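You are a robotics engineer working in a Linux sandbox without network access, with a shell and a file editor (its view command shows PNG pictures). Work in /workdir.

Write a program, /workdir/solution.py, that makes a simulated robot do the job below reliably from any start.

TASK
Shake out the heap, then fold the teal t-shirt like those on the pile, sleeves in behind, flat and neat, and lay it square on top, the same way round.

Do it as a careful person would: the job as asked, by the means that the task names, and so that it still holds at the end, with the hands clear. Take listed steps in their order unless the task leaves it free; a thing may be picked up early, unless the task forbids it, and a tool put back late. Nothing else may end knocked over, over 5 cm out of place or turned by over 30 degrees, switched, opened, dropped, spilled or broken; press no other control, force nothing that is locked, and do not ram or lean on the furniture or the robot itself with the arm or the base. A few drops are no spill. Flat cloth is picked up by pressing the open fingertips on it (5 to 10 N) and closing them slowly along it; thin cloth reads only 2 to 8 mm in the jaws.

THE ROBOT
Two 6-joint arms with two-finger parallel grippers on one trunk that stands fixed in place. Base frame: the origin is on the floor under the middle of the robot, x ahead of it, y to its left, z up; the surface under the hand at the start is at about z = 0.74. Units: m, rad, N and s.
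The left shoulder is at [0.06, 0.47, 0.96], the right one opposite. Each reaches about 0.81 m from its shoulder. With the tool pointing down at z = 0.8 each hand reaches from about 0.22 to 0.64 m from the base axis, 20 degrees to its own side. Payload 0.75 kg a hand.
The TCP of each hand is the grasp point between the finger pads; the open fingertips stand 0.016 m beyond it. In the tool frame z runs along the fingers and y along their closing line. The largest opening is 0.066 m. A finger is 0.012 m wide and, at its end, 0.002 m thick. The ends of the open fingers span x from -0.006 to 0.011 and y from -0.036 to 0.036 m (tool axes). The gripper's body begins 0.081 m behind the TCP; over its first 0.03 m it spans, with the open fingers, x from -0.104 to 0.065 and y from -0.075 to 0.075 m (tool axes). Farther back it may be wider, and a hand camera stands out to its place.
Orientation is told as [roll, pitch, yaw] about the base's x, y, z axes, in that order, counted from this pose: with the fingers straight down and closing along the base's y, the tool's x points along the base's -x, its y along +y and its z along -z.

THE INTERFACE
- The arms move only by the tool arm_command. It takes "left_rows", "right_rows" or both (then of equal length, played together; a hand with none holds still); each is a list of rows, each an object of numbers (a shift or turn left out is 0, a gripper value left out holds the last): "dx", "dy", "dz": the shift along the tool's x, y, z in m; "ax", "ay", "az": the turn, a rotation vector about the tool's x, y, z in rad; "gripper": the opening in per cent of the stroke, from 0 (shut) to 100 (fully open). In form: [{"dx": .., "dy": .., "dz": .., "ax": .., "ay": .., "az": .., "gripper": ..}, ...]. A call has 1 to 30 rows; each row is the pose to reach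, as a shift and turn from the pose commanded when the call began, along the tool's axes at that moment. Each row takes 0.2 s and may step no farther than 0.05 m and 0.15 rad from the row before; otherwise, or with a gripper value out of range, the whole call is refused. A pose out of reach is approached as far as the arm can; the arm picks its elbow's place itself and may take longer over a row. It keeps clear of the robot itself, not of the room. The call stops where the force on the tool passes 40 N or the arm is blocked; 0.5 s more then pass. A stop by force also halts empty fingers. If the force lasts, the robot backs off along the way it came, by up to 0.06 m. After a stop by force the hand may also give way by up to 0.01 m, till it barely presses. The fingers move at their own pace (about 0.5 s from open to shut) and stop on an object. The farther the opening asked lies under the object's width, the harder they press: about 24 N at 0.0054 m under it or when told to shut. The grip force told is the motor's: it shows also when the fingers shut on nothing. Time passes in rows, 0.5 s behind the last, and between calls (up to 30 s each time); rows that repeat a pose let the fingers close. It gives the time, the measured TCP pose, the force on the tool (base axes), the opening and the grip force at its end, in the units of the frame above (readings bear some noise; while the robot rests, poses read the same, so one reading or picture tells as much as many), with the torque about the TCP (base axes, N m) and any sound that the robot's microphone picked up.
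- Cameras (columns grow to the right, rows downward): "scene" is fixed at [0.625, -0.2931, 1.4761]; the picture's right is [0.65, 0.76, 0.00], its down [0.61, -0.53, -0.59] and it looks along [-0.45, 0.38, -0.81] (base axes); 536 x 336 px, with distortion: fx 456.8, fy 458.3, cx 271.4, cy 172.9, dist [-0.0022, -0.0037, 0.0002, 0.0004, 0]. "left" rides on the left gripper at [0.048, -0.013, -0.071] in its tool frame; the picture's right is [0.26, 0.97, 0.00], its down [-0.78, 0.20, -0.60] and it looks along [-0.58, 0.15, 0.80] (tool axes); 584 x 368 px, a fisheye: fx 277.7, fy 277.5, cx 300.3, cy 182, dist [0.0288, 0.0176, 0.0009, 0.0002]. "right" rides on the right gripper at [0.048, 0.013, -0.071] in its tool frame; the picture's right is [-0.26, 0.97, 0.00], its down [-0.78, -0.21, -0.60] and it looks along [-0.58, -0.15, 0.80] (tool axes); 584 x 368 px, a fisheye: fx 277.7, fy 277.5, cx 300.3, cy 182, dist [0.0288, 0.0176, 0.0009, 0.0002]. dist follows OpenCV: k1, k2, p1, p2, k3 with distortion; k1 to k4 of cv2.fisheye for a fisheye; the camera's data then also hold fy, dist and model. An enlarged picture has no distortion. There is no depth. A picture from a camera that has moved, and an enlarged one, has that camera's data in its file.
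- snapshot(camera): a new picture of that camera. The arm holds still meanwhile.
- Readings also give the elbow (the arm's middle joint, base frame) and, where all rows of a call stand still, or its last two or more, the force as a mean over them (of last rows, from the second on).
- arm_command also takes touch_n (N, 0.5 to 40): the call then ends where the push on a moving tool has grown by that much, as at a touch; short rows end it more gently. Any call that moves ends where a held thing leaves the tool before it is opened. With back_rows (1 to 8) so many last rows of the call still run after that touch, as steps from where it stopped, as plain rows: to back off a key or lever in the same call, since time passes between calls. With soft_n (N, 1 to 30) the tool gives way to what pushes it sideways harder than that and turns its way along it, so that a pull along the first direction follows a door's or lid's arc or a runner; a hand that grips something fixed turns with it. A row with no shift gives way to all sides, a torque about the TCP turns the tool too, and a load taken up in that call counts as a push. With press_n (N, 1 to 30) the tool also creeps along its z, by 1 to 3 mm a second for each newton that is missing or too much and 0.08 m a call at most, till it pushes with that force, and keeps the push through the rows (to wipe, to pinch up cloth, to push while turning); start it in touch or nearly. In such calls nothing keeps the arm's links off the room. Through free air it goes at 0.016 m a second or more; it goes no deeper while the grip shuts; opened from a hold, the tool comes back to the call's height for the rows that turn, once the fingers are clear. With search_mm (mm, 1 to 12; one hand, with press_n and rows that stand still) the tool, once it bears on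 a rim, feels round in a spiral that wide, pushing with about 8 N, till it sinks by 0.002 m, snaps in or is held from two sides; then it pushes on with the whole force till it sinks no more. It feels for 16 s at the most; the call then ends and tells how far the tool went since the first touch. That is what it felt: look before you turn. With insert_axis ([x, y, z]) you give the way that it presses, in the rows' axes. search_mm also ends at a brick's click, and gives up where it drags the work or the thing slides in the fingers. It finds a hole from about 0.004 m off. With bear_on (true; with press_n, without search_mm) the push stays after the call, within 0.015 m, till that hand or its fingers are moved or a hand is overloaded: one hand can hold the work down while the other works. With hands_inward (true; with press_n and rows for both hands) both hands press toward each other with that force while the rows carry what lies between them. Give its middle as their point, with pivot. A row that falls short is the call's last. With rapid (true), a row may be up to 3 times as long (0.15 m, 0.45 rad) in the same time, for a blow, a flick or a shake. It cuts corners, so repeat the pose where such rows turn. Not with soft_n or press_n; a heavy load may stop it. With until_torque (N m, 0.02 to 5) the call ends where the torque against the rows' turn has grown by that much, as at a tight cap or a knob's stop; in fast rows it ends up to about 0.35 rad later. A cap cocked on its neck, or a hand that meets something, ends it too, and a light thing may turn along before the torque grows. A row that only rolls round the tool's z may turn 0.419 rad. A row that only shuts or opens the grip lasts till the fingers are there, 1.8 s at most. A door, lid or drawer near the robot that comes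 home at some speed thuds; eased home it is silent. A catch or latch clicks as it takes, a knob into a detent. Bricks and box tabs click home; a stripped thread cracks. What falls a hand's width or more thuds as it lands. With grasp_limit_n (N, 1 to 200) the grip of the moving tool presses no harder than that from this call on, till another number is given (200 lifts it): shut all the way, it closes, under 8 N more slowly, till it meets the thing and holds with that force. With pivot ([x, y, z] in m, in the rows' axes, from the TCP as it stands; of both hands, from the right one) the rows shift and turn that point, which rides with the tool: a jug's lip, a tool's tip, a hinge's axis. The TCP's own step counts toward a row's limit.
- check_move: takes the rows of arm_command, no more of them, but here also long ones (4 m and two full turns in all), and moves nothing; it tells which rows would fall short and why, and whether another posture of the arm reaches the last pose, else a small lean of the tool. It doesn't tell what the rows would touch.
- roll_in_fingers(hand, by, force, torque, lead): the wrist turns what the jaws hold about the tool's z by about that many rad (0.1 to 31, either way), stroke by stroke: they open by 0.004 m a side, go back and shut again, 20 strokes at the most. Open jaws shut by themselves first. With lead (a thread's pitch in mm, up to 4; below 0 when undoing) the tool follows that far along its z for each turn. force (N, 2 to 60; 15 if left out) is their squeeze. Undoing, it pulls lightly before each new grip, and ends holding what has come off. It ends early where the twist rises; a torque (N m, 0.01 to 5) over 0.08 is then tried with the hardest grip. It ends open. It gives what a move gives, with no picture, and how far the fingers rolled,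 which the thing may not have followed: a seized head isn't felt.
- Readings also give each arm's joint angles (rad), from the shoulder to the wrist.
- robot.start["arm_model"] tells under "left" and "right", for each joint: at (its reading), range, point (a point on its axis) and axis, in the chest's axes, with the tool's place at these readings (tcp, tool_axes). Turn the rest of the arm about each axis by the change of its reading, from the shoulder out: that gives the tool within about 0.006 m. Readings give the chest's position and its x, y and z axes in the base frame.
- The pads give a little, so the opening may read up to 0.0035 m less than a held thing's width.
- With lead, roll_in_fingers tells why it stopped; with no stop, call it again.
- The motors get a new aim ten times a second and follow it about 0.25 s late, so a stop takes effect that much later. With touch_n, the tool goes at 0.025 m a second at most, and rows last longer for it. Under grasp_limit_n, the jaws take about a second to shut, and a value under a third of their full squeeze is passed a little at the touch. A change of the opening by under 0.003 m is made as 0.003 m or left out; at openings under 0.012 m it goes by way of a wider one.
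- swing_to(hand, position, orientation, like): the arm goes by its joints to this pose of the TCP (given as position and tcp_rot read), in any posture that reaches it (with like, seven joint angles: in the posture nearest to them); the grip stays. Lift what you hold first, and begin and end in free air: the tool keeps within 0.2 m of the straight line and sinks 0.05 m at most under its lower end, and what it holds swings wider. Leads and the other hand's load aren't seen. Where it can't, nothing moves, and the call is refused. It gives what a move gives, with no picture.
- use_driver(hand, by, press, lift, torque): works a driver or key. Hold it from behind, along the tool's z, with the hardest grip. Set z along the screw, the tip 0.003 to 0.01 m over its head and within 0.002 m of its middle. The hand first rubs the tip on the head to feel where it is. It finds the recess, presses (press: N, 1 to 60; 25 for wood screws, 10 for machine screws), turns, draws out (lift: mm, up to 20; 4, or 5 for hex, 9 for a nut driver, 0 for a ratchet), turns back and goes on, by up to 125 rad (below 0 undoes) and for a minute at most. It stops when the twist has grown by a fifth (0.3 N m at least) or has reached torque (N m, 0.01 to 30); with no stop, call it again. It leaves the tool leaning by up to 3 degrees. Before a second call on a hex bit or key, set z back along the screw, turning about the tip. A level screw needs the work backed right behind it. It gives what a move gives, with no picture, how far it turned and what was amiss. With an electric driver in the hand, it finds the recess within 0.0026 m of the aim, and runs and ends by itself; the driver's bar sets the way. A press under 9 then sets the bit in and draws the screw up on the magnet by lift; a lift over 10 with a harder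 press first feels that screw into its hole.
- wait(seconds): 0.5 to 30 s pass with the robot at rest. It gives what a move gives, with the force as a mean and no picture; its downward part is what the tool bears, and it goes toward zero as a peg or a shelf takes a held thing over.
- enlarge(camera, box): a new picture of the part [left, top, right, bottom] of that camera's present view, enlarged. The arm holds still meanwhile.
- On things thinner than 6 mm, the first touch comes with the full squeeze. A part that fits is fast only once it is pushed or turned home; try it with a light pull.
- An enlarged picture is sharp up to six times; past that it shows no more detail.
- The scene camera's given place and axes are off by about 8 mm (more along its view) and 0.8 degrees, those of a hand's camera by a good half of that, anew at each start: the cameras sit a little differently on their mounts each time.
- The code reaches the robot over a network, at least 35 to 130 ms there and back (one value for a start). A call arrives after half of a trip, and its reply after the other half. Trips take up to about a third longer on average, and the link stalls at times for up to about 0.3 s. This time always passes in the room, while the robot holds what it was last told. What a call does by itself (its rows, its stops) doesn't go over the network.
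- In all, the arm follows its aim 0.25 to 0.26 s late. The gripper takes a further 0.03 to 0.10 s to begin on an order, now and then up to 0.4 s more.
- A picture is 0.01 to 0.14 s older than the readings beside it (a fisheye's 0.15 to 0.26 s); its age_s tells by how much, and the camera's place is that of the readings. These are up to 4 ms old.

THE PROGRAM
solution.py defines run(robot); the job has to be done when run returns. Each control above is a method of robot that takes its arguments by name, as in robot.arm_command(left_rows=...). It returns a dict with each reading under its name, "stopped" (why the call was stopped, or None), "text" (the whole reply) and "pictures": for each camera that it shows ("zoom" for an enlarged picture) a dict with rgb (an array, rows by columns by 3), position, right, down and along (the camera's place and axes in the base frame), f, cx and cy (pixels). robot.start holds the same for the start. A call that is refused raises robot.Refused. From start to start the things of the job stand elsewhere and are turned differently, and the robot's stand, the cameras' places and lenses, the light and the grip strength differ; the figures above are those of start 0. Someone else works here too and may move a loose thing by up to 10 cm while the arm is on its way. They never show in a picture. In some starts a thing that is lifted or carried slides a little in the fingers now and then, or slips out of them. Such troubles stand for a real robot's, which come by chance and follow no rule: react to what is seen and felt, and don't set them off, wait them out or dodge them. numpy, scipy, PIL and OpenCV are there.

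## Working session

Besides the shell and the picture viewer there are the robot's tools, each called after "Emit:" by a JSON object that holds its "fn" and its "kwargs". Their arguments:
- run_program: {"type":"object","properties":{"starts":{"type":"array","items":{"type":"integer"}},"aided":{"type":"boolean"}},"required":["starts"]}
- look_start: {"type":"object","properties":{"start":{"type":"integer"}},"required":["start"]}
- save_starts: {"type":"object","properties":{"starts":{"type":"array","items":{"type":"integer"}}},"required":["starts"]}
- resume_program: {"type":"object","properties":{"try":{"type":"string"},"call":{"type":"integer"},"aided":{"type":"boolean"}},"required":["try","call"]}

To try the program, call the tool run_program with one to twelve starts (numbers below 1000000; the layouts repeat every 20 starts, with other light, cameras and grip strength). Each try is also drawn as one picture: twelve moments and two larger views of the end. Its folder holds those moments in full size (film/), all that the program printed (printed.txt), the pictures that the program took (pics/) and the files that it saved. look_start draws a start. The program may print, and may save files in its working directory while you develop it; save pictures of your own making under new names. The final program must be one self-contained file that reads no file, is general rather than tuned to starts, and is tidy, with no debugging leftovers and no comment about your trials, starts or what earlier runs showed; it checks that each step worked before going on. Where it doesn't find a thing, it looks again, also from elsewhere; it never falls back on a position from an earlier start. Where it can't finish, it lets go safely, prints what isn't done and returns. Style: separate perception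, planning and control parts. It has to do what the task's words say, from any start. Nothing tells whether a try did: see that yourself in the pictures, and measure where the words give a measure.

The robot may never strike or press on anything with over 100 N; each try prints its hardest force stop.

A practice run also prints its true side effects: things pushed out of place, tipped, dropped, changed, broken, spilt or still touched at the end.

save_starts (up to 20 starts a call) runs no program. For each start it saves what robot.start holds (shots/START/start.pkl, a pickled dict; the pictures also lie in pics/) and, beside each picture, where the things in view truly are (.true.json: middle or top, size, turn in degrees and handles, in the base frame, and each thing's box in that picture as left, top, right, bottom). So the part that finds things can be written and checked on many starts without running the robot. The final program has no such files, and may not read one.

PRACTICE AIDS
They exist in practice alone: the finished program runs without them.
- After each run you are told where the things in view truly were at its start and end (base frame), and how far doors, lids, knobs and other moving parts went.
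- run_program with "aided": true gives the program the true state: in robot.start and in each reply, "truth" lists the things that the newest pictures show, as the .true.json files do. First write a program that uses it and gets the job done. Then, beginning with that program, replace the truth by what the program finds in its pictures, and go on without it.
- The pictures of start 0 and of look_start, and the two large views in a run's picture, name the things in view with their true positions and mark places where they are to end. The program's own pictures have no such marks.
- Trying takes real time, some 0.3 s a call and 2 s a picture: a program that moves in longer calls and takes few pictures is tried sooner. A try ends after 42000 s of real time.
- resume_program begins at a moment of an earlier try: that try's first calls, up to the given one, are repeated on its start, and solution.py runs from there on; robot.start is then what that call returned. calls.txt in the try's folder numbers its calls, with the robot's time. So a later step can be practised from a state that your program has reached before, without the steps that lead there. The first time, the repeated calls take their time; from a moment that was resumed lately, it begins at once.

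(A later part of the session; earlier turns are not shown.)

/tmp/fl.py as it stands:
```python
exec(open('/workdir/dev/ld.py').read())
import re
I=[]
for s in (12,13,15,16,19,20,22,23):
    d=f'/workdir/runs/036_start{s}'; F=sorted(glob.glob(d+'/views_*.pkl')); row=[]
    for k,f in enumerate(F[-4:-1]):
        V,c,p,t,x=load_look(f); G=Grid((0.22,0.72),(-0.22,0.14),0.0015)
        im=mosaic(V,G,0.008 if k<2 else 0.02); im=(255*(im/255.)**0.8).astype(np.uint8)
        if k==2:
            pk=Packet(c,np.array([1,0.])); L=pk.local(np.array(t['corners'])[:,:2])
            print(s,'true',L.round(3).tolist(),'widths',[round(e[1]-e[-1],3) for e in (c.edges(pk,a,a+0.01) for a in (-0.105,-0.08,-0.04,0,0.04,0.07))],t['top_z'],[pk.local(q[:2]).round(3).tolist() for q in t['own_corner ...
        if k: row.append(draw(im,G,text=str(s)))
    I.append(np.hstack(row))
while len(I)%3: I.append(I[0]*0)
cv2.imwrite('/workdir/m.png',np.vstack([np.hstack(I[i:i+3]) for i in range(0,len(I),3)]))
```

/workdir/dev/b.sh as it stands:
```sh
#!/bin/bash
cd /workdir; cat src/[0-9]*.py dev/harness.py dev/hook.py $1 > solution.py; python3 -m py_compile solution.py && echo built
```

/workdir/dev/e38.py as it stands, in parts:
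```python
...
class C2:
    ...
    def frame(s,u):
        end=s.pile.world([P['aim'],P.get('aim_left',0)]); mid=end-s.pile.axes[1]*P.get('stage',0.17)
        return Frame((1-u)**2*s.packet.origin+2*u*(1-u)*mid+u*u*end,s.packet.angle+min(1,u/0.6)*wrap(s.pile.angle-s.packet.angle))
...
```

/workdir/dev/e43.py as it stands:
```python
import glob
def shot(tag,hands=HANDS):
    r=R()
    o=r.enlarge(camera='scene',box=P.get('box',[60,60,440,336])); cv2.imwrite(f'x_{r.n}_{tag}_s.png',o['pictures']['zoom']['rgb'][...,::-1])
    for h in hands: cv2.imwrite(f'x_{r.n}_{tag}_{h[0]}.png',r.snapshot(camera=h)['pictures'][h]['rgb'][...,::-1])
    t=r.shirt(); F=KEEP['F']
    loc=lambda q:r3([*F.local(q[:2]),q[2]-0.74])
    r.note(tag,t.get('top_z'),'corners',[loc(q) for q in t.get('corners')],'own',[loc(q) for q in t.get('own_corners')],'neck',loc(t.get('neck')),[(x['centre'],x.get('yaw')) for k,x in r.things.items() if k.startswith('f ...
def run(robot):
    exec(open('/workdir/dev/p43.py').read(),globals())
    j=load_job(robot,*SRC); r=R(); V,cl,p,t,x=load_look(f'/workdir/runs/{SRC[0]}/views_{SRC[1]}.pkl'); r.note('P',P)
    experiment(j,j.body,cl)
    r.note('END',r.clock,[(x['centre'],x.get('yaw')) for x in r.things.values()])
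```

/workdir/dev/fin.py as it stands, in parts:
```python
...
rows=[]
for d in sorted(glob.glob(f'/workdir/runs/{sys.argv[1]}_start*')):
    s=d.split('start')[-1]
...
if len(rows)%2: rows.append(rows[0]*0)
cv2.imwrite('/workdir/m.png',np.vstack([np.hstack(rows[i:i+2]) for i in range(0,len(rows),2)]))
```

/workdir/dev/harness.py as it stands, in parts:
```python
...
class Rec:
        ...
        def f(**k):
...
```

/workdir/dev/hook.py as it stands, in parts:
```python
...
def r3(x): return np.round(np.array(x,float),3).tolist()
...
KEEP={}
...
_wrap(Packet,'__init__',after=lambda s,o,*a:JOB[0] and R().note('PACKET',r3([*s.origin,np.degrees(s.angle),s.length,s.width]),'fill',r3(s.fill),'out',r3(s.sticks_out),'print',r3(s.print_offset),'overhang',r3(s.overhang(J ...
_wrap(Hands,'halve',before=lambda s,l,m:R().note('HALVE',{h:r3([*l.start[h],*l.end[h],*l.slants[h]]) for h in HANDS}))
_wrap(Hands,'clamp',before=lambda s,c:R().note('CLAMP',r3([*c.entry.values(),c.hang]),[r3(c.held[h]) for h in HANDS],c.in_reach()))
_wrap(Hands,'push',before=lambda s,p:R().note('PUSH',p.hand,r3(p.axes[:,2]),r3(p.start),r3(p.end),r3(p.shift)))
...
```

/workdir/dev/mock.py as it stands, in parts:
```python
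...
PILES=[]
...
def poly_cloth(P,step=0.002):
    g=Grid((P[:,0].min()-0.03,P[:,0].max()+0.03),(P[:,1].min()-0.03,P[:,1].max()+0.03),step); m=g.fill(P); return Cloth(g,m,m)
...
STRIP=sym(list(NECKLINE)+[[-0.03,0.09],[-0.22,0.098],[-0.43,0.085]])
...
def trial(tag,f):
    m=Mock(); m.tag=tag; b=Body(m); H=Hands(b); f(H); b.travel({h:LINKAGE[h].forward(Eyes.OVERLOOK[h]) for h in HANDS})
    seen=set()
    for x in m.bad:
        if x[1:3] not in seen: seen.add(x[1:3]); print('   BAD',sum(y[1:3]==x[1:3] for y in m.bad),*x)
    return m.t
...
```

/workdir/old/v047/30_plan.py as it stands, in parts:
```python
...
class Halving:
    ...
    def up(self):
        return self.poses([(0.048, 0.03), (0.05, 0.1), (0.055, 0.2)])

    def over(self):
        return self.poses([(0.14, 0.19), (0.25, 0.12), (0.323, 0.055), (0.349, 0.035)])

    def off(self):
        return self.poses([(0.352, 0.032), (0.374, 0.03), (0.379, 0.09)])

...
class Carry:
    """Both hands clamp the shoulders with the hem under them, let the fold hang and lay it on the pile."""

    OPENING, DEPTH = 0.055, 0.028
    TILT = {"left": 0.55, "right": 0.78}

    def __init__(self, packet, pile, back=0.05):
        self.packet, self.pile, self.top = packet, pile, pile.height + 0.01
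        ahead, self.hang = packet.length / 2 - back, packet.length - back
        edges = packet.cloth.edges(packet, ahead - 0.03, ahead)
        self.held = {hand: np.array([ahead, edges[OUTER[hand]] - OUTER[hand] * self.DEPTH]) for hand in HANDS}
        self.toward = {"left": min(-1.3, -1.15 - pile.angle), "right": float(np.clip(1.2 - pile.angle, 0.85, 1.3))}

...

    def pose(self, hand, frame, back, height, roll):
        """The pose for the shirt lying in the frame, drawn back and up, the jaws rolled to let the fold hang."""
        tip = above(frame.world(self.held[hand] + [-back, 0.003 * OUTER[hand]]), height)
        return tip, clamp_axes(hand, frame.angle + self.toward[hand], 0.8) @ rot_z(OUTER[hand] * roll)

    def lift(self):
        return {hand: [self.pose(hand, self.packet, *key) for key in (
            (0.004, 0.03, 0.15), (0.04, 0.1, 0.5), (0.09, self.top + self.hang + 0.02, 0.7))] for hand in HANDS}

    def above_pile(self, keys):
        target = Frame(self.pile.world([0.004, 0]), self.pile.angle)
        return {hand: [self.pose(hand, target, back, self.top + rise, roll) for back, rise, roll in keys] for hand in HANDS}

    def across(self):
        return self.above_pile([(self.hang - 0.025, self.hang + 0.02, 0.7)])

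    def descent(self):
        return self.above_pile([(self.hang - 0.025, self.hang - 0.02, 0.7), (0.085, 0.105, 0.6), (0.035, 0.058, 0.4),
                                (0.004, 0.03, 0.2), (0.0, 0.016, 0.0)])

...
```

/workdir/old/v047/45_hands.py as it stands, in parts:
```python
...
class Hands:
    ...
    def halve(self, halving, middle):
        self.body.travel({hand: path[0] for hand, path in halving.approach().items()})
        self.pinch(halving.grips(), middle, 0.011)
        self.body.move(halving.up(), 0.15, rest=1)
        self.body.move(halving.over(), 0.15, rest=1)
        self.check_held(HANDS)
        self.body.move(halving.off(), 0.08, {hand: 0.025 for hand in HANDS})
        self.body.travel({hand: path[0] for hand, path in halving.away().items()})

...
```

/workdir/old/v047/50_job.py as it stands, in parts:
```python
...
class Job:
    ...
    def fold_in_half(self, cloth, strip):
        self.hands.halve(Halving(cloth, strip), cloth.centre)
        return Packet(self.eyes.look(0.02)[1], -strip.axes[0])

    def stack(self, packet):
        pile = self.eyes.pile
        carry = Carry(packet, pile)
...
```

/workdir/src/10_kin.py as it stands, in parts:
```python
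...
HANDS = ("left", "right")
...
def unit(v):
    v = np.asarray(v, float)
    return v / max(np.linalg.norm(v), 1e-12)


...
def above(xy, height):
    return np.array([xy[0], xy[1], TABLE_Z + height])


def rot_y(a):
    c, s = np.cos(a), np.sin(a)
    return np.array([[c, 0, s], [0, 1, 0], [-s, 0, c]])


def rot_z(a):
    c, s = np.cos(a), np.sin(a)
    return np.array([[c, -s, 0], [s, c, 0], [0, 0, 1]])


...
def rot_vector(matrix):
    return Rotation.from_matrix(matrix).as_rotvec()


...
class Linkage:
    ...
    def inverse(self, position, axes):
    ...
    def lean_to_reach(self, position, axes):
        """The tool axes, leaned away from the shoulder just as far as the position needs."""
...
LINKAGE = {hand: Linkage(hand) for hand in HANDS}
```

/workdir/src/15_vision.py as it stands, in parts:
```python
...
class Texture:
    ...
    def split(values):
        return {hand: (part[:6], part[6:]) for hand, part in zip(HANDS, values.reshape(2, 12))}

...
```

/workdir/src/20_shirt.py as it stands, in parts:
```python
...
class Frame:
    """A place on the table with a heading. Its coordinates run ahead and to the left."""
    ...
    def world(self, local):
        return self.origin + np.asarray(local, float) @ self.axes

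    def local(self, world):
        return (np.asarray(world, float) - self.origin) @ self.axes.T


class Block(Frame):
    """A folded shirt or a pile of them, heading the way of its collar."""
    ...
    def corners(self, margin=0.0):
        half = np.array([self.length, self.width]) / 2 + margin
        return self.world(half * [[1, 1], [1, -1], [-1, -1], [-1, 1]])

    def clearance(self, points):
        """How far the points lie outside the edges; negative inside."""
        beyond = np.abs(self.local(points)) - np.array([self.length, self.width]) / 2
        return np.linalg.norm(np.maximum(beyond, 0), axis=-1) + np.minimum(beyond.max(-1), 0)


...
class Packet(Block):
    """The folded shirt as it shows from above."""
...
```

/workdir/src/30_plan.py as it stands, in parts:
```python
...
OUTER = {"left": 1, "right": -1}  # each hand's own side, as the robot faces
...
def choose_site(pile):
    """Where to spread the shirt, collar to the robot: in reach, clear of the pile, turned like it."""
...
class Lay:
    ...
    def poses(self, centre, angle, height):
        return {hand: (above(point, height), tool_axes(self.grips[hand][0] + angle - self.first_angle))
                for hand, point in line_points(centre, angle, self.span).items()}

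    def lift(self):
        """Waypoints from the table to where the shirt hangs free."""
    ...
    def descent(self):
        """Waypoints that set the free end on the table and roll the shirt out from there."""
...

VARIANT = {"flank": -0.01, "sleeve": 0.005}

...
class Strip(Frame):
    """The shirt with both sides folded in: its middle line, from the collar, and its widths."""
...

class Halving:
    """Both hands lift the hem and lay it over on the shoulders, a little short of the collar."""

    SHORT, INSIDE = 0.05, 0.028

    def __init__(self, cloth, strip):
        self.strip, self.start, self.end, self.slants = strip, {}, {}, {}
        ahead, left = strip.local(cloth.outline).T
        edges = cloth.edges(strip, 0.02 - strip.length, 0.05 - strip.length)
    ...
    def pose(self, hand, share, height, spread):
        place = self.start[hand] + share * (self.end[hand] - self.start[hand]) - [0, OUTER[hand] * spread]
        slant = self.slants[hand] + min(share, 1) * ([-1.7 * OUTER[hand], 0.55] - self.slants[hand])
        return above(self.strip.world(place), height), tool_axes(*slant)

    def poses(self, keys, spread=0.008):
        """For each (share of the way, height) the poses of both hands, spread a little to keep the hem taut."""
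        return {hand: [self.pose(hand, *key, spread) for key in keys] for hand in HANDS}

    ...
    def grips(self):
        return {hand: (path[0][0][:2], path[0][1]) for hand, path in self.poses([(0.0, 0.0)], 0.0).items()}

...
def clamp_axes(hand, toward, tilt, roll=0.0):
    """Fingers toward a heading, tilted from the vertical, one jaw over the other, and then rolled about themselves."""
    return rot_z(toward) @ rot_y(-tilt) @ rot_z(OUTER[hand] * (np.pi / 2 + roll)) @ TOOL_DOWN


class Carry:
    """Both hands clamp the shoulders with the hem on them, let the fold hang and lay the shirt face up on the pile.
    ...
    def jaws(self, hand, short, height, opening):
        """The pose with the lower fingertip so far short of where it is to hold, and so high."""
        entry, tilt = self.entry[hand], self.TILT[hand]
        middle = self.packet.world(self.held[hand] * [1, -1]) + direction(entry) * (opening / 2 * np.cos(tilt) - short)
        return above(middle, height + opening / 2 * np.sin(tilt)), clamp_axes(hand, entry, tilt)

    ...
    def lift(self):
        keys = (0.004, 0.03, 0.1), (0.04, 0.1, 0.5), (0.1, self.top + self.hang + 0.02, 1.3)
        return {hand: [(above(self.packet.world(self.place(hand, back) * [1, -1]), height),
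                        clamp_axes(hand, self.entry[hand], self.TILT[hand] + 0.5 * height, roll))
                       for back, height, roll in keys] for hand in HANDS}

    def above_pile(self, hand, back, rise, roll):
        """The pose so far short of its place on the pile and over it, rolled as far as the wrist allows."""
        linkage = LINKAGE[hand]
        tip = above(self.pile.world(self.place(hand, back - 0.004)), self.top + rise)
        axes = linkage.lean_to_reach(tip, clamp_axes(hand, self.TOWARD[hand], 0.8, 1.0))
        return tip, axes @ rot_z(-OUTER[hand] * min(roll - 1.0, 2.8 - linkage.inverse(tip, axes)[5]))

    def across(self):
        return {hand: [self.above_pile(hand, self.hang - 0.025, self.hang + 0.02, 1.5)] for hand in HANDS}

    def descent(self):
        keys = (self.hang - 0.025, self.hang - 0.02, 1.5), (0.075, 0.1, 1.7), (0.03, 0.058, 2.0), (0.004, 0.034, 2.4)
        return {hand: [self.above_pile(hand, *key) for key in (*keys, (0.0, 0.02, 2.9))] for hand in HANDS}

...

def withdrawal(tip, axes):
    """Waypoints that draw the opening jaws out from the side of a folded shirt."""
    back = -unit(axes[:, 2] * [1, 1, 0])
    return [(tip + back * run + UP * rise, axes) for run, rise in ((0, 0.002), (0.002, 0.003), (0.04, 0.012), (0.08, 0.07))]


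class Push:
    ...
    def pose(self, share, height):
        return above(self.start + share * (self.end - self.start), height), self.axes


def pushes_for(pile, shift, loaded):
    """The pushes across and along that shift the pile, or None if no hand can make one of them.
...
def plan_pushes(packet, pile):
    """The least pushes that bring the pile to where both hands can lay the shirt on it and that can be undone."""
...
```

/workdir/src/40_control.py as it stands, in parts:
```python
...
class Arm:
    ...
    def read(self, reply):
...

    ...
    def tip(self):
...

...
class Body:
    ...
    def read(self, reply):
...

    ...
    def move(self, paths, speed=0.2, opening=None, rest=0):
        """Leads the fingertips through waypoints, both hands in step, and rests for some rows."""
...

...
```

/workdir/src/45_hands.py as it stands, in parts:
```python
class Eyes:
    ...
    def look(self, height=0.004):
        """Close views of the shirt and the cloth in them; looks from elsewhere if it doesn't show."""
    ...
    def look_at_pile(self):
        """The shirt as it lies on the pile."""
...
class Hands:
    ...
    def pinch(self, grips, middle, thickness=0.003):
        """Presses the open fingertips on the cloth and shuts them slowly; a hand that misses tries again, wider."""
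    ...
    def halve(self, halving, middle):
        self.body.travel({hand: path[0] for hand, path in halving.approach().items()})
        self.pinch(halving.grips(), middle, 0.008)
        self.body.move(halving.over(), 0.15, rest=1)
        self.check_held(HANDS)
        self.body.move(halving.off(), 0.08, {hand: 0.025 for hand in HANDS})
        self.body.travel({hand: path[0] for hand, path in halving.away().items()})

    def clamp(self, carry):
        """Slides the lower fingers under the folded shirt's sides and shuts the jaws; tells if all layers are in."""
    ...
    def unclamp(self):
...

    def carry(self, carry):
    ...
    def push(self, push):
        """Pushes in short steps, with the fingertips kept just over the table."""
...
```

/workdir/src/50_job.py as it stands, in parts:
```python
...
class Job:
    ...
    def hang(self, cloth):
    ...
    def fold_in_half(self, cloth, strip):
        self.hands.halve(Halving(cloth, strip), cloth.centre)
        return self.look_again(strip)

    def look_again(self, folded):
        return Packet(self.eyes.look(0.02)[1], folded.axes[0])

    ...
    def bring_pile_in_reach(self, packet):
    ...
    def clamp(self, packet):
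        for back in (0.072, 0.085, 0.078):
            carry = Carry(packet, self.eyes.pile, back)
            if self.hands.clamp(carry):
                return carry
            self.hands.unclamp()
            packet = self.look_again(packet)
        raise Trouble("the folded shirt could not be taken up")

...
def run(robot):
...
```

```bash
cd /workdir && mkdir -p old/v048 && cp src/*.py old/v048/ && python3 - <<'EOF'
old=open('old/v047/30_plan.py').read(); s=open('src/30_plan.py').read()
seg=lambda t:t[t.index('class Halving'):t.index('def withdrawal')]
new=seg(old)
new=new.replace('''        return self.poses([(0.14, 0.19), (0.25, 0.12), (0.323, 0.055), (0.349, 0.035)])''','''        end = VARIANT["end"]
        return self.poses([(0.135, 0.19), (end - 0.09, 0.12), (end - 0.026, 0.055), (end, 0.035)])''')
new=new.replace('''        return self.poses([(0.352, 0.032), (0.374, 0.03), (0.379, 0.09)])''','''        end = VARIANT["end"]
        return self.poses([(end + 0.003, 0.032), (end + 0.025, 0.03), (end + 0.03, 0.09)])''')
new=new.replace('OPENING, DEPTH = 0.055, 0.028','OPENING, DEPTH = 0.055, 0.038').replace('back=0.05)','back=0.055)')
s=s.replace(seg(s),new).replace('VARIANT = {"flank": -0.01, "sleeve": 0.005}','VARIANT = {"flank": -0.01, "sleeve": 0.005, "end": 0.326}')
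open('src/30_plan.py','w').write(s)
def sub(path, a, b):
    s=open(path).read(); assert a in s, (path,a); open(path,'w').write(s.replace(a,b))
sub('src/45_hands.py','''        self.pinch(halving.grips(), middle, 0.008)
''','''        self.pinch(halving.grips(), middle, 0.011)
        self.body.move(halving.up(), 0.15, rest=1)
''')
sub('src/50_job.py','''        return self.look_again(strip)

    def look_again(self, folded):
        return Packet(self.eyes.look(0.02)[1], folded.axes[0])''','''        return Packet(self.eyes.look(0.02)[1], -strip.axes[0])

    def look_again(self, packet):
        return Packet(self.eyes.look(0.02)[1], packet.axes[0])''')
sub('src/50_job.py','(0.072, 0.085, 0.078)','(0.055, 0.07, 0.085)')
sub('dev/hook.py',"{h:r3([*l.start[h],*l.end[h],*l.slants[h]]) for h in HANDS}","l.half")
sub('dev/hook.py',"r3([*c.entry.values(),c.hang])","r3([*c.toward.values(),c.hang])")
EOF
cat > /tmp/need.py <<'EOF'
exec(open('/workdir/dev/mock.py').read().split('if __name__')[0])
for i,pile in enumerate(PILES):
    site=choose_site(pile); site=Frame(site.world([-0.02,0]),site.angle); t0=time.time()
    sc=poly_cloth(site.world(STRIP*[0.98,0.92])); st=Strip(sc,site); h=Halving(sc,st); trial('halve',lambda H:H.halve(h,sc.centre))
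    pk=Block(site.world([-0.26,0]),site.angle+np.pi,0.215,0.19); pk.cloth=poly_cloth(pk.corners())
    try: P=plan_pushes(pk,pile)
    except Trouble: print(i,'none'); continue
    m=P[-1].moved if P else pile; B=pushes_for(m,m.local(pile.origin),True); c=Carry(pk,m); tip,ax=c.jaws('left',0,0,0.008)
    print(i,pile.origin,round(np.degrees(pile.angle)),pile.local(m.origin),'zone',round(m.clearance(tip[:2]+0.11*-unit(ax[:2,2])),3),round(time.time()-t0,1))
    trial('carry',lambda H:(H.clamp(c),H.carry(c)))
    for p in P+B: trial('push',lambda H:H.push(p))
EOF
python3 /tmp/need.py; python3 /tmp/fl.py | cut -c1-260
```

```text
0 [0.407 0.291] 15 [-0.  -0.1] zone 0.011 0.4
1 [0.45  0.252] 8 [-0.    -0.065] zone -0.003 0.3
2 [0.475 0.264] -17 [ 0.   -0.04] zone -0.01 0.2
3 [0.47  0.241] 25 [-0.085 -0.   ] zone 0.047 0.3
4 [0.428 0.276] 19 [-0.065 -0.03 ] zone 0.06 0.5
5 [0.471 0.277] -4 [ 0.   -0.07] zone -0.01 0.3
6 [0.465 0.288] -3 [ 0.   -0.08] zone -0.013 0.3
7 [0.418 0.252] -11 [-0.    -0.015] zone 0.021 0.2
8 [0.433 0.272] -14 [-0.    -0.025] zone 0.021 0.2
9 [0.388 0.261] 5 [-0.   -0.02] zone 0.054 0.2
10 [0.45  0.281] 31 [-0.11  -0.015] zone 0.073 0.7
11 [0.412 0.29 ] 13 [ 0.    -0.095] zone 0.007 0.3
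12 [0.442 0.287] -4 [ 0.   -0.06] zone 0.008 0.3
13 [0.425 0.279] -15 [ 0.    -0.025] zone 0.03 0.2
14 [0.407 0.251] 8 [ 0.   -0.03] zone 0.042 0.2
15 [0.469 0.253] -16 [-0.    -0.025] zone 0.01 0.2
16 [0.422 0.276] -22 [-0.    -0.015] zone 0.048 0.2
17 none
18 [0.45  0.282] 25 [-0.1  -0.02] zone 0.073 0.7
19 [0.471 0.303] 0 [-0.085 -0.05 ] zone 0.05 0.9
12 true [[-0.092, 0.112], [-0.118, -0.105], [0.112, -0.103], [0.119, 0.093]] widths [0.205, 0.221, 0.232, 0.226, 0.214, 0.205] 0.782 [[0.032, 0.027], [-0.001, -0.013]]
13 true [[-0.087, 0.116], [-0.111, -0.099], [0.106, -0.103], [0.112, 0.098]] widths [0.208, 0.216, 0.216, 0.211, 0.197, 0.196] 0.783 [[0.045, 0.027], [0.027, -0.064]]
15 true [[-0.087, 0.117], [-0.111, -0.098], [0.109, -0.079], [0.091, 0.098]] widths [0.188, 0.22, 0.218, 0.214, 0.204, 0.196] 0.778 [[0.012, 0.105], [0.019, -0.089]]
16 true [[-0.095, 0.108], [-0.106, -0.107], [0.112, -0.087], [0.102, 0.103]] widths [0.212, 0.223, 0.219, 0.215, 0.201, 0.193] 0.778 [[0.056, 0.015], [0.03, -0.045]]
19 true [[-0.102, 0.092], [-0.111, -0.108], [0.107, -0.107], [0.106, 0.092]] widths [0.199, 0.219, 0.226, 0.221, 0.211, 0.206] 0.778 [[0.047, 0.004], [0.03, -0.062]]
20 true [[-0.1, 0.116], [-0.115, -0.116], [0.105, -0.094], [0.094, 0.1]] widths [0.229, 0.226, 0.223, 0.214, 0.199, 0.193] 0.776 [[0.049, 0.018], [0.027, -0.057]]
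22 true [[-0.119, 0.113], [-0.105, -0.114], [0.097, -0.1], [0.108, 0.083]] widths [0.219, 0.219, 0.208, 0.196, 0.189, 0.181] 0.779 [[0.025, 0.048], [0.026, -0.027]]
23 true [[-0.103, 0.092], [-0.112, -0.113], [0.113, -0.117], [0.08, 0.117]] widths [0.217, 0.231, 0.257, 0.261, 0.247, 0.234] 0.781 [[0.042, -0.009], [0.007, -0.097]]
```

```bash
cd /workdir && python3 - <<'EOF'
def sub(path, a, b):
    s=open(path).read(); assert a in s, (path,a); open(path,'w').write(s.replace(a,b))
P='src/30_plan.py'
sub(P,'''    def pose(self, hand, frame, back, height, roll):
        """The pose for the shirt lying in the frame, drawn back and up, the jaws rolled to let the fold hang."""
        tip = above(frame.world(self.held[hand] + [-back, 0.003 * OUTER[hand]]), height)
        return tip, clamp_axes(hand, frame.angle + self.toward[hand], 0.8) @ rot_z(OUTER[hand] * roll)
''','''    def pose(self, hand, frame, back, height, pitch):
        """The pose for the shirt lying in the frame, drawn back and up, the jaws pitched to keep the collar up."""
        tip = above(frame.world(self.held[hand] + [-back, 0.003 * OUTER[hand]]), height)
        return tip, rot_z(frame.angle) @ rot_y(-pitch) @ clamp_axes(hand, self.toward[hand], 0.8)
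''')
sub(P,'''(0.004, 0.03, 0.15), (0.04, 0.1, 0.5), (0.09, self.top + self.hang + 0.02, 0.7))]''','''(0.004, 0.03, 0.2), (0.04, 0.1, 0.6), (0.09, self.top + self.hang + 0.02, 0.8))]''')
sub(P,'''self.top + rise, roll) for back, rise, roll in keys]''','''self.top + rise, pitch) for back, rise, pitch in keys]''')
sub(P,'''(self.hang - 0.025, self.hang + 0.02, 0.7)])''','''(self.hang - 0.025, self.hang + 0.02, 0.8)])''')
sub(P,'''        return self.above_pile([(self.hang - 0.025, self.hang - 0.02, 0.7), (0.085, 0.105, 0.6), (0.035, 0.058, 0.4),
                                (0.004, 0.03, 0.2), (0.0, 0.016, 0.0)])''','''        return self.above_pile([(self.hang - 0.025, self.hang - 0.02, 0.8), (0.085, 0.105, 0.8), (0.035, 0.058, 0.7),
                                (0.004, 0.03, 0.55), (0.0, 0.016, 0.2)])''')
sub(P,'"end": 0.326','"end": 0.322')
sub('src/50_job.py','(0.055, 0.07, 0.085)','(0.062, 0.075, 0.085)')
sub(P,'back=0.055)','back=0.062)')
EOF
python3 /tmp/need.py | cut -c1-170; cat > /tmp/q.py <<'EOF'
exec(open('/workdir/dev/mock.py').read().split('if __name__')[0])
pile=PILES[13]; pk=Block((0.53,-0.05),0,0.215,0.19); pk.cloth=poly_cloth(pk.corners()); c=Carry(pk,pile)
for h in HANDS:
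    for p in [c.jaws(h,0,0,0.008)]+c.lift()[h]+c.across()[h]+c.descent()[h]:
        ax=LINKAGE[h].lean_to_reach(*p); print(h,p[0],LINKAGE[h].inverse(p[0],ax).round(2),ax[:,2].round(2),round(np.linalg.norm(rot_vector(ax.T@p[1])),2))
EOF
python3 /tmp/q.py
```

```text
0 [0.407 0.291] 15 [-0.025 -0.06 ] zone 0.05 0.4
   BAD 6 carry left jump [0.534 0.008 0.845] [ 0.04 -0.07  0.09  0.7  -0.06 -0.75]
   BAD 15 carry left reach [0.522 0.007 0.866] [ 0.78  0.67  1.58  3.03  0.17 -2.14] 0.0
   BAD 12 carry right reach [ 0.531 -0.104  0.884] [ 0.57  0.57  1.92  2.73  0.68 -1.85] 0.0
   BAD 3 carry right jump [ 0.447 -0.039  0.977] [ 0.07  0.02 -0.03 -6.19 -0.02 -0.07]
1 [0.45  0.252] 8 [-0.015 -0.045] zone 0.018 0.3
   BAD 6 carry left jump [0.553 0.009 0.804] [ 0.01 -0.06  0.12  0.78 -0.11 -0.81]
   BAD 19 carry left reach [0.53  0.005 0.844] [ 0.8   0.73  1.53 -2.8   0.17 -2.39] 0.0
   BAD 7 carry right reach [ 0.468 -0.065  0.977] [ 0.7   0.31  2.02  2.75  0.59 -2.  ] 0.0
   BAD 3 carry right jump [0.431 0.013 0.979] [ 0.07  0.03 -0.05 -6.13 -0.02 -0.12]
2 [0.475 0.264] -17 [ 0.    -0.035] zone -0.002 0.2
   BAD 6 carry left jump [0.565 0.024 0.804] [-0.01 -0.06  0.13  0.48 -0.08 -0.51]
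   BAD 8 carry left reach [0.527 0.019 0.864] [ 0.75  0.66  1.63  2.93  0.27 -2.03] 0.0
   BAD 3 carry right reach [ 0.462 -0.042  0.978] [ 0.79  0.3   1.93  2.96  0.34 -2.26] 0.0
   BAD 2 carry right jump [ 0.452 -0.015  0.978] [ 0.08  0.03 -0.06 -5.94 -0.02 -0.29]
3 none
4 none
5 [0.471 0.277] -4 [ 0.   -0.07] zone -0.008 0.3
   BAD 6 carry left jump [0.565 0.024 0.804] [-0.01 -0.06  0.13  0.48 -0.08 -0.51]
   BAD 11 carry left reach [0.527 0.019 0.864] [ 0.75  0.66  1.63  2.93  0.27 -2.03] 0.0
   BAD 5 carry right reach [ 0.472 -0.071  0.98 ] [ 0.7   0.27  1.98  2.66  0.42 -2.02] 0.0
   BAD 4 carry right jump [0.442 0.006 0.979] [ 0.07  0.03 -0.06 -6.04 -0.02 -0.21]
6 [0.465 0.288] -3 [ 0.    -0.075] zone -0.007 0.3
   BAD 5 carry left jump [0.565 0.029 0.804] [-0.   -0.06  0.13  0.48 -0.07 -0.52]
   BAD 11 carry left reach [0.527 0.025 0.864] [ 0.74  0.66  1.65  2.92  0.28 -2.01] 0.0
   BAD 5 carry right reach [ 0.472 -0.066  0.98 ] [ 0.71  0.28  1.98  2.72  0.42 -2.05] 0.0
   BAD 4 carry right jump [ 0.451 -0.015  0.978] [ 0.07  0.03 -0.05 -6.06 -0.03 -0.18]
7 [0.418 0.252] -11 [0. 0.] zone 0.034 0.2
   BAD 7 carry left jump [0.557 0.011 0.804] [ 0.   -0.06  0.13  0.61 -0.1  -0.64]
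   BAD 9 carry left reach [0.534 0.008 0.844] [ 0.76  0.73  1.53  3.    0.16 -1.96] 0.0
   BAD 4 carry right reach [ 0.452 -0.036  0.977] [ 0.79  0.29  1.94  2.78  0.36 -2.11] 0.0
   BAD 2 carry right jump [0.426 0.014 0.978] [ 0.08  0.03 -0.05 -5.96 -0.01 -0.27]
8 [0.433 0.272] -14 [ 0.   -0.02] zone 0.02 0.2
   BAD 6 carry left jump [0.565 0.024 0.804] [-0.01 -0.06  0.13  0.48 -0.08 -0.51]
   BAD 9 carry left reach [0.527 0.019 0.864] [ 0.75  0.66  1.63  2.93  0.27 -2.03] 0.0
   BAD 4 carry right reach [ 0.458 -0.044  0.978] [ 0.79  0.29  1.95  2.92  0.35 -2.23] 0.0
   BAD 2 carry right jump [ 0.445 -0.017  0.978] [ 0.08  0.03 -0.05 -5.97 -0.02 -0.26]
9 none
10 none
11 [0.412 0.29 ] 13 [-0.015 -0.07 ] zone 0.032 0.4
   BAD 7 carry left jump [0.557 0.016 0.805] [ 0.   -0.06  0.13  0.46 -0.09 -0.5 ]
   BAD 20 carry left reach [0.523 0.012 0.865] [ 0.78  0.66  1.61  3.14  0.21 -2.23] 0.0
   BAD 11 carry right reach [ 0.531 -0.099  0.884] [ 0.57  0.57  1.9   2.68  0.65 -1.83] 0.0
   BAD 3 carry right jump [ 0.446 -0.03   0.978] [ 0.07  0.02 -0.04 -6.17 -0.02 -0.08]
12 [0.442 0.287] -4 [ 0.   -0.06] zone 0.01 0.2
   BAD 6 carry left jump [0.565 0.024 0.804] [-0.01 -0.06  0.13  0.48 -0.08 -0.51]
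   BAD 11 carry left reach [0.527 0.019 0.864] [ 0.75  0.66  1.63  2.93  0.27 -2.03] 0.0
   BAD 5 carry right reach [ 0.471 -0.072  0.982] [ 0.7   0.26  1.99  2.67  0.42 -2.02] 0.0
   BAD 3 carry right jump [0.435 0.004 0.979] [ 0.07  0.03 -0.05 -6.04 -0.02 -0.2 ]
13 [0.425 0.279] -15 [ 0.    -0.025] zone 0.025 0.2
   BAD 5 carry left jump [0.565 0.029 0.804] [-0.   -0.06  0.13  0.48 -0.07 -0.52]
   BAD 9 carry left reach [0.527 0.025 0.864] [ 0.74  0.66  1.65  2.92  0.28 -2.01] 0.0
   BAD 4 carry right reach [ 0.469 -0.065  0.983] [ 0.72  0.26  1.97  2.67  0.39 -2.03] 0.0
   BAD 2 carry right jump [ 0.443 -0.012  0.978] [ 0.09  0.03 -0.05 -5.96 -0.02 -0.27]
14 [0.407 0.251] 8 [ 0.   -0.04] zone 0.033 0.2
   BAD 6 carry left jump [0.551 0.004 0.804] [ 0.01 -0.06  0.12  0.81 -0.12 -0.85]
   BAD 20 carry left reach [0.54  0.002 0.824] [ 0.77  0.79  1.45  2.98  0.07 -1.81] 0.0
   BAD 10 carry right reach [ 0.465 -0.074  0.983] [ 0.68  0.28  2.05  2.68  0.61 -1.96] 0.0
   BAD 3 carry right jump [0.424 0.    0.978] [ 0.08  0.02 -0.04 -6.13 -0.02 -0.12]
15 [0.469 0.253] -16 [-0.    -0.025] zone 0.013 0.2
   BAD 7 carry left jump [0.557 0.011 0.804] [ 0.   -0.06  0.13  0.61 -0.1  -0.64]
   BAD 8 carry left reach [0.534 0.008 0.844] [ 0.76  0.73  1.53  3.    0.16 -1.96] 0.0
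   BAD 4 carry right reach [ 0.459 -0.034  0.978] [ 0.8   0.31  1.91  2.86  0.34 -2.18] 0.0
   BAD 2 carry right jump [ 0.448 -0.008  0.978] [ 0.08  0.03 -0.05 -5.94 -0.03 -0.29]
16 [0.422 0.276] -22 [-0.    -0.015] zone 0.042 0.2
   BAD 4 carry left jump [0.54  0.024 0.843] [ 0.04 -0.07  0.1   0.58 -0.02 -0.63]
   BAD 9 carry left reach [0.528 0.023 0.864] [ 0.73  0.66  1.64  2.83  0.28 -1.94] 0.0
   BAD 4 carry right reach [ 0.468 -0.065  0.982] [ 0.73  0.26  1.98  2.77  0.38 -2.11] 0.0
   BAD 2 carry right jump [ 0.442 -0.013  0.978] [ 0.09  0.03 -0.05 -5.93 -0.01 -0.29]
17 none
18 none
19 [0.471 0.303] 0 [-0.08 -0.05] zone 0.043 0.7
   BAD 4 carry left jump [0.54  0.028 0.843] [ 0.04 -0.07  0.11  0.53 -0.02 -0.58]
   BAD 13 carry left reach [0.529 0.028 0.863] [ 0.72  0.65  1.65  2.72  0.29 -1.86] 0.0
   BAD 8 carry right reach [ 0.499 -0.086  0.933] [ 0.65  0.39  1.97  2.71  0.5  -1.99] 0.0
   BAD 3 carry right jump [ 0.448 -0.033  0.978] [ 0.08  0.03 -0.03 -6.1  -0.02 -0.15]
left [0.576 0.004 0.742] [0.64 1.19 0.72 0.47 0.73 0.66] [ 0.22 -0.54 -0.81] 0.1
left [0.572 0.01  0.77 ] [ 0.61  1.01  1.12  1.1   0.44 -0.09] [ 0.33 -0.69 -0.64] 0.0
left [0.535 0.01  0.84 ] [ 0.72  0.75  1.55  2.53  0.28 -1.72] [ 0.55 -0.69 -0.47] 0.0
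left [0.486 0.01  0.959] [ 0.82  0.43  1.76  3.12  0.26 -2.38] [ 0.63 -0.69 -0.35] 0.0
left [0.365 0.357 0.959] [-0.31 -0.1   2.55  1.47  1.19 -1.65] [ 0.43 -0.83 -0.35] 0.0
left [0.365 0.357 0.919] [-0.31  0.05  2.58  1.54  1.18 -1.86] [ 0.43 -0.83 -0.35] 0.0
left [0.406 0.346 0.891] [-0.22  0.24  2.46  1.65  1.14 -1.93] [ 0.43 -0.83 -0.35] 0.0
left [0.455 0.333 0.844] [-0.13  0.45  2.25  1.67  1.06 -1.84] [ 0.4  -0.82 -0.41] 0.0
left [0.485 0.325 0.816] [-0.08  0.55  2.08  1.56  0.98 -1.59] [ 0.33 -0.8  -0.49] 0.0
left [0.488 0.324 0.802] [-0.04  0.58  1.9   1.18  0.96 -0.99] [ 0.14 -0.75 -0.64] 0.0
right [ 0.576 -0.104  0.743] [ 0.43  0.99  1.22  1.06  0.66 -0.08] [ 0.19  0.68 -0.71] 0.0
right [ 0.572 -0.11   0.77 ] [ 0.45  0.86  1.45  1.41  0.51 -0.55] [ 0.33  0.69 -0.64] 0.0
right [ 0.535 -0.11   0.84 ] [ 0.53  0.61  1.83  2.39  0.48 -1.71] [ 0.55  0.69 -0.47] 0.0
right [ 0.486 -0.11   0.959] [ 0.63  0.26  2.05  2.66  0.41 -2.03] [ 0.63  0.69 -0.35] 0.0
right [0.334 0.241 0.959] [ 1.36  1.02  0.71 -1.33  0.61  2.26] [ 0.71  0.65 -0.27] 0.19
right [0.334 0.241 0.919] [ 1.37  1.11  0.64 -1.31  0.67  2.26] [ 0.73  0.61 -0.3 ] 0.13
right [0.375 0.23  0.891] [ 1.31  1.18  0.59 -1.3   0.63  2.25] [ 0.75  0.59 -0.31] 0.1
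right [0.424 0.217 0.844] [ 1.17  1.19  0.74 -1.68  0.33  2.7 ] [ 0.65  0.7  -0.3 ] 0.24
right [0.454 0.209 0.816] [ 1.08  1.26  0.72 -2.25  0.18 -2.91] [ 0.57  0.77 -0.28] 0.35
right [0.457 0.208 0.802] [ 1.06  1.29  0.66 -2.01  0.06 -2.87] [ 0.51  0.79 -0.34] 0.37
```

```bash
cd /workdir && python3 - <<'EOF'
def sub(path, a, b):
    s=open(path).read(); assert a in s, (path,a); open(path,'w').write(s.replace(a,b))
P='src/30_plan.py'
sub(P,'''back, height, pitch):''','''back, height, roll):''')
sub(P,'''the jaws pitched to keep''','''the jaws rolled to keep''')
sub(P,'''rot_z(frame.angle) @ rot_y(-pitch) @ clamp_axes(hand, self.toward[hand], 0.8)''','''clamp_axes(hand, frame.angle + self.toward[hand], 0.8) @ rot_z(OUTER[hand] * roll * VARIANT["roll"])''')
sub(P,'pitch) for back, rise, pitch in','roll) for back, rise, roll in')
sub(P,'"end": 0.322','"end": 0.322, "roll": 0.5')
EOF
python3 /tmp/need.py | cut -c1-170 | grep -v zone
cat > dev/p43.py <<'EOF'
SRCS={'33':249,'24':222,'25':265,'28':250,'29':251,'31':230,'35':229}
S=os.getcwd().split('start')[-1].split('_')[0]; SRC=('048_start'+S,SRCS[S])
P=dict(box=[60,100,400,336])
def experiment(j,b,cl):
    strip=Strip(cl,Frame(*KEEP['flat'])); H=j.hands
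    pk=j.fold_in_half(cl,strip); KEEP['F']=pk; shot('a',[])
    pk=j.bring_pile_in_reach(pk); c=j.clamp(pk); pile=j.eyes.pile; shot('b')
    b.move(c.lift(),0.15); b.move(c.across(),0.15,rest=3); KEEP['F']=Frame(pile.world([0.004,0]),pile.angle); shot('c')
    b.move(c.descent(),0.1,rest=1); shot('d'); H.unclamp()
    j.eyes.look_at_pile(); shot('e',[])
EOF
dev/b.sh dev/e43.py
```

```text
17 none
built
```

Emit:
{"fn": "resume_program", "kwargs": {"try": "048_start33", "call": 249, "aided": true}}

```text
start 33: the program ran to its end; ended at 405 s after 51 calls; force stops 0; side effects: none; picture: runs/049_start33/film.png
truly, at the start (base frame, m): teal t-shirt middle [0.455, -0.054, 0.771], its own corners (two of the hem, then the upper outer ends) [[0.464, -0.014, 0.741], [0.483, -0.064, 0.742], [0.467, -0.174, 0.741], [0.399, -0.017, 0.741]], the middle of its top edge [0.455, -0.078, 0.783], 20% lying open; folded teal t-shirt middle [0.429, 0.278, 0.771], turned -105.0 degrees; folded teal t-shirt middle [0.438, 0.279, 0.75], turned -108.0 degrees
truly, at the end (base frame, m): teal t-shirt middle [0.419, 0.267, 0.797], its own corners (two of the hem, then the upper outer ends) [[0.493, 0.269, 0.79], [0.462, 0.24, 0.796], [0.406, 0.169, 0.779], [0.447, 0.307, 0.805]], the middle of its top edge [0.526, 0.239, 0.783], 30% lying open
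```

Emit:
{"fn": "resume_program", "kwargs": {"try": "048_start24", "call": 222, "aided": true}}

```text
start 24: the program ran to its end; ended at 384 s after 62 calls; force stops 0; side effects: tee pile was pushed out of place; picture: runs/050_start24/film.png
truly, at the start (base frame, m): teal t-shirt middle [0.455, -0.054, 0.771], its own corners (two of the hem, then the upper outer ends) [[0.464, -0.014, 0.741], [0.483, -0.064, 0.742], [0.467, -0.174, 0.741], [0.399, -0.017, 0.741]], the middle of its top edge [0.455, -0.078, 0.783], 20% lying open; folded teal t-shirt middle [0.432, 0.277, 0.771], turned -71.0 degrees; folded teal t-shirt middle [0.441, 0.287, 0.75], turned -74.0 degrees
truly, at the end (base frame, m): teal t-shirt middle [0.354, 0.224, 0.797], its own corners (two of the hem, then the upper outer ends) [[0.419, 0.253, 0.796], [0.419, 0.214, 0.792], [0.397, 0.219, 0.797], [0.324, 0.249, 0.799]], the middle of its top edge [0.462, 0.268, 0.787], 29% lying open
```

```bash
cd /workdir; for r in 049_start33 050_start24; do grep '# ' runs/$r/log.txt | grep -v 'LOOK\|pinched\|# P \|END' | cut -c1-300; done; cat > dev/xs.py <<'EOF'
# usage: xs.py run... : sheet of an experiment's pictures
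import cv2,glob,sys,numpy as np,os
def fit(f,w=400,h=270):
    im=cv2.imread(f); k=min(w/im.shape[1],h/im.shape[0]); im=cv2.resize(im,None,fx=k,fy=k,interpolation=cv2.INTER_AREA); im=(255*(im/255.)**0.7).astype(np.uint8)
    t=np.zeros((h,w,3),np.uint8); t[:im.shape[0],:im.shape[1]]=im; cv2.putText(t,f.split('/')[3][:3]+' '+f.split('/')[-1][:-4],(5,20),0,0.5,(0,0,255),2); return t
I=[]
for r in sys.argv[1:]:
    d='/workdir/runs/'+r
    F=sorted(glob.glob(d+'/x_*.png'),key=lambda f:int(f.split('/')[-1].split('_')[1])); F=[f for f in F if f[-5] in os.environ.get('CAM','sr')]
    I+=[fit(f) for f in F]+[fit(f) for f in sorted(glob.glob(d+'/pics/*_zoom.png'),key=lambda f:int(f.split('/')[-1].split('_')[0]))[-3:-1]]
    while len(I)%5: I.append(I[0]*0)
cv2.imwrite('/workdir/m.png',np.vstack([np.hstack(I[i:i+5]) for i in range(0,len(I),5)]))
EOF
python3 dev/xs.py 049_start33 050_start24
```

```text
  # STRIP {'shoulders': [0.095, -0.088], 'middle': [0.101, -0.092], 'hem': [0.087, -0.077]} [0.183, 0.193, 0.164] 0.423
  # HALVE {'left': 0.07464726736417815, 'right': 0.07526512961405228}
  # PACKET [0.514, -0.038, 7.469, 0.217, 0.206] fill 0.945 out 0.004 print 0.013 overhang 0.33
  # a 0.78 corners [[-0.091, 0.108, 0.008], [-0.102, -0.102, 0.015], [0.104, -0.092, 0.021], [0.1, 0.086, 0.012]] own [[0.071, 0.016, 0.008], [0.044, -0.015, 0.014], [-0.002, -0.099, 0.001], [0.014, 0.041, 0.015]] neck [0.108, -0.011, 0.002] [([0.429, 0.278, 0.771], -105.0), ([0.438, 0.279, 0.75], -
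  # PUSH left [-0.027, -0.096, -0.995] [0.459, 0.394] [0.45, 0.36] [-0.004, -0.014]
  # PACKET [0.514, -0.038, 7.342, 0.217, 0.206] fill 0.945 out 0.004 print 0.013 overhang 0.317
  # CLAMP [-1.3, 1.3, 0.155] [[0.047, 0.056], [0.047, -0.064]] True
  # clamped True [0.0062, 0.0062]
  # b 0.786 corners [[-0.082, 0.107, 0.009], [-0.093, -0.104, 0.015], [0.108, -0.085, 0.021], [0.101, 0.076, 0.014]] own [[0.072, 0.02, 0.008], [0.047, -0.011, 0.012], [0.009, -0.094, 0.003], [0.017, 0.036, 0.013]] neck [0.107, -0.001, 0.002] [([0.426, 0.269, 0.771], -106.0), ([0.437, 0.271, 0.75], 
  # c 1.001 corners [[-0.147, -0.101, 0.125], [-0.029, -0.073, 0.252], [-0.041, 0.072, 0.24], [-0.152, 0.111, 0.143]] own [[-0.069, 0.027, 0.206], [-0.094, -0.012, 0.214], [-0.09, -0.098, 0.202], [-0.122, 0.048, 0.211]] neck [-0.037, 0.004, 0.205] [([0.426, 0.269, 0.771], -106.0), ([0.437, 0.271, 0.
  # d 0.834 corners [[-0.098, -0.104, 0.061], [0.104, -0.083, 0.08], [0.096, 0.083, 0.077], [-0.092, 0.108, 0.059]] own [[0.062, 0.025, 0.051], [0.04, -0.013, 0.057], [0.011, -0.095, 0.05], [0.006, 0.046, 0.065]] neck [0.095, 0.003, 0.045] [([0.426, 0.269, 0.771], -106.0), ([0.437, 0.271, 0.75], -10
  # PACKET [0.429, 0.263, -14.691, 0.215, 0.203] fill 0.971 out 0.016 print 0.005 overhang 0.019
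  # e 0.822 corners [[-0.098, -0.105, 0.059], [0.11, -0.086, 0.062], [0.096, 0.092, 0.058], [-0.093, 0.107, 0.058]] own [[0.062, 0.023, 0.05], [0.04, -0.014, 0.056], [0.006, -0.098, 0.039], [0.007, 0.046, 0.065]] neck [0.102, 0.003, 0.043] [([0.426, 0.269, 0.771], -106.0), ([0.437, 0.271, 0.75], -10
  # STRIP {'shoulders': [0.097, -0.079], 'middle': [0.098, -0.075], 'hem': [0.087, -0.077]} [0.176, 0.172, 0.163] 0.422
  # HALVE {'left': 0.07570109114298226, 'right': 0.07129867862962734}
  # PACKET [0.535, -0.065, 20.953, 0.216, 0.196] fill 0.951 out 0.004 print 0.003 overhang 0.374
  # a 0.781 corners [[-0.099, 0.091, 0.02], [-0.107, -0.096, 0.027], [0.099, -0.091, 0.019], [0.107, 0.08, 0.005]] own [[0.056, -0.003, 0.016], [0.044, -0.028, 0.01], [0.018, -0.022, 0.017], [-0.033, 0.035, 0.014]] neck [0.101, -0.004, 0.01] [([0.432, 0.277, 0.771], -71.0), ([0.441, 0.287, 0.75], -7
  # PUSH left [0.034, -0.094, -0.995] [0.385, 0.392] [0.4, 0.35] [0.008, -0.024]
  # PACKET [0.536, -0.065, 21.061, 0.216, 0.196] fill 0.95 out 0.004 print 0.003 overhang 0.349
  # PUSH left [-0.094, -0.034, -0.995] [0.569, 0.303] [0.484, 0.273] [-0.066, -0.024]
  # PACKET [0.535, -0.065, 20.906, 0.216, 0.196] fill 0.95 out 0.004 print 0.003 overhang 0.346
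  # CLAMP [-1.551, 0.85, 0.154] [[0.046, 0.058], [0.046, -0.057]] True
  # clamped True [0.0078, 0.0062]
  # b 0.785 corners [[-0.092, 0.091, 0.02], [-0.095, -0.096, 0.028], [0.102, -0.084, 0.019], [0.1, 0.075, 0.011]] own [[0.057, 0.005, 0.015], [0.047, -0.026, 0.008], [0.025, -0.017, 0.017], [-0.028, 0.033, 0.013]] neck [0.108, 0.005, 0.009] [([0.366, 0.22, 0.771], -68.0), ([0.374, 0.23, 0.75], -70.0
  # c 0.991 corners [[-0.149, 0.108, 0.151], [-0.162, -0.088, 0.137], [-0.033, -0.073, 0.218], [-0.023, 0.068, 0.234]] own [[-0.076, 0.009, 0.212], [-0.088, -0.028, 0.203], [-0.105, -0.013, 0.209], [-0.126, 0.043, 0.181]] neck [-0.029, 0.003, 0.207] [([0.366, 0.22, 0.771], -68.0), ([0.374, 0.23, 0.7
  # d 0.833 corners [[-0.093, 0.099, 0.06], [-0.1, -0.089, 0.069], [0.101, -0.079, 0.071], [0.105, 0.079, 0.062]] own [[0.059, 0.008, 0.057], [0.046, -0.027, 0.052], [0.028, -0.013, 0.057], [-0.03, 0.04, 0.06]] neck [0.104, 0.005, 0.044] [([0.366, 0.22, 0.771], -68.0), ([0.374, 0.23, 0.75], -70.0)]
  # PACKET [0.363, 0.228, 23.458, 0.216, 0.196] fill 0.946 out 0.007 print 0.012 overhang 0.019
  # e 0.824 corners [[-0.095, 0.099, 0.058], [-0.101, -0.089, 0.068], [0.103, -0.083, 0.061], [0.11, 0.082, 0.041]] own [[0.061, 0.008, 0.056], [0.046, -0.028, 0.052], [0.027, -0.015, 0.057], [-0.028, 0.041, 0.059]] neck [0.106, 0.005, 0.047] [([0.366, 0.22, 0.771], -68.0), ([0.374, 0.23, 0.75], -70
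```

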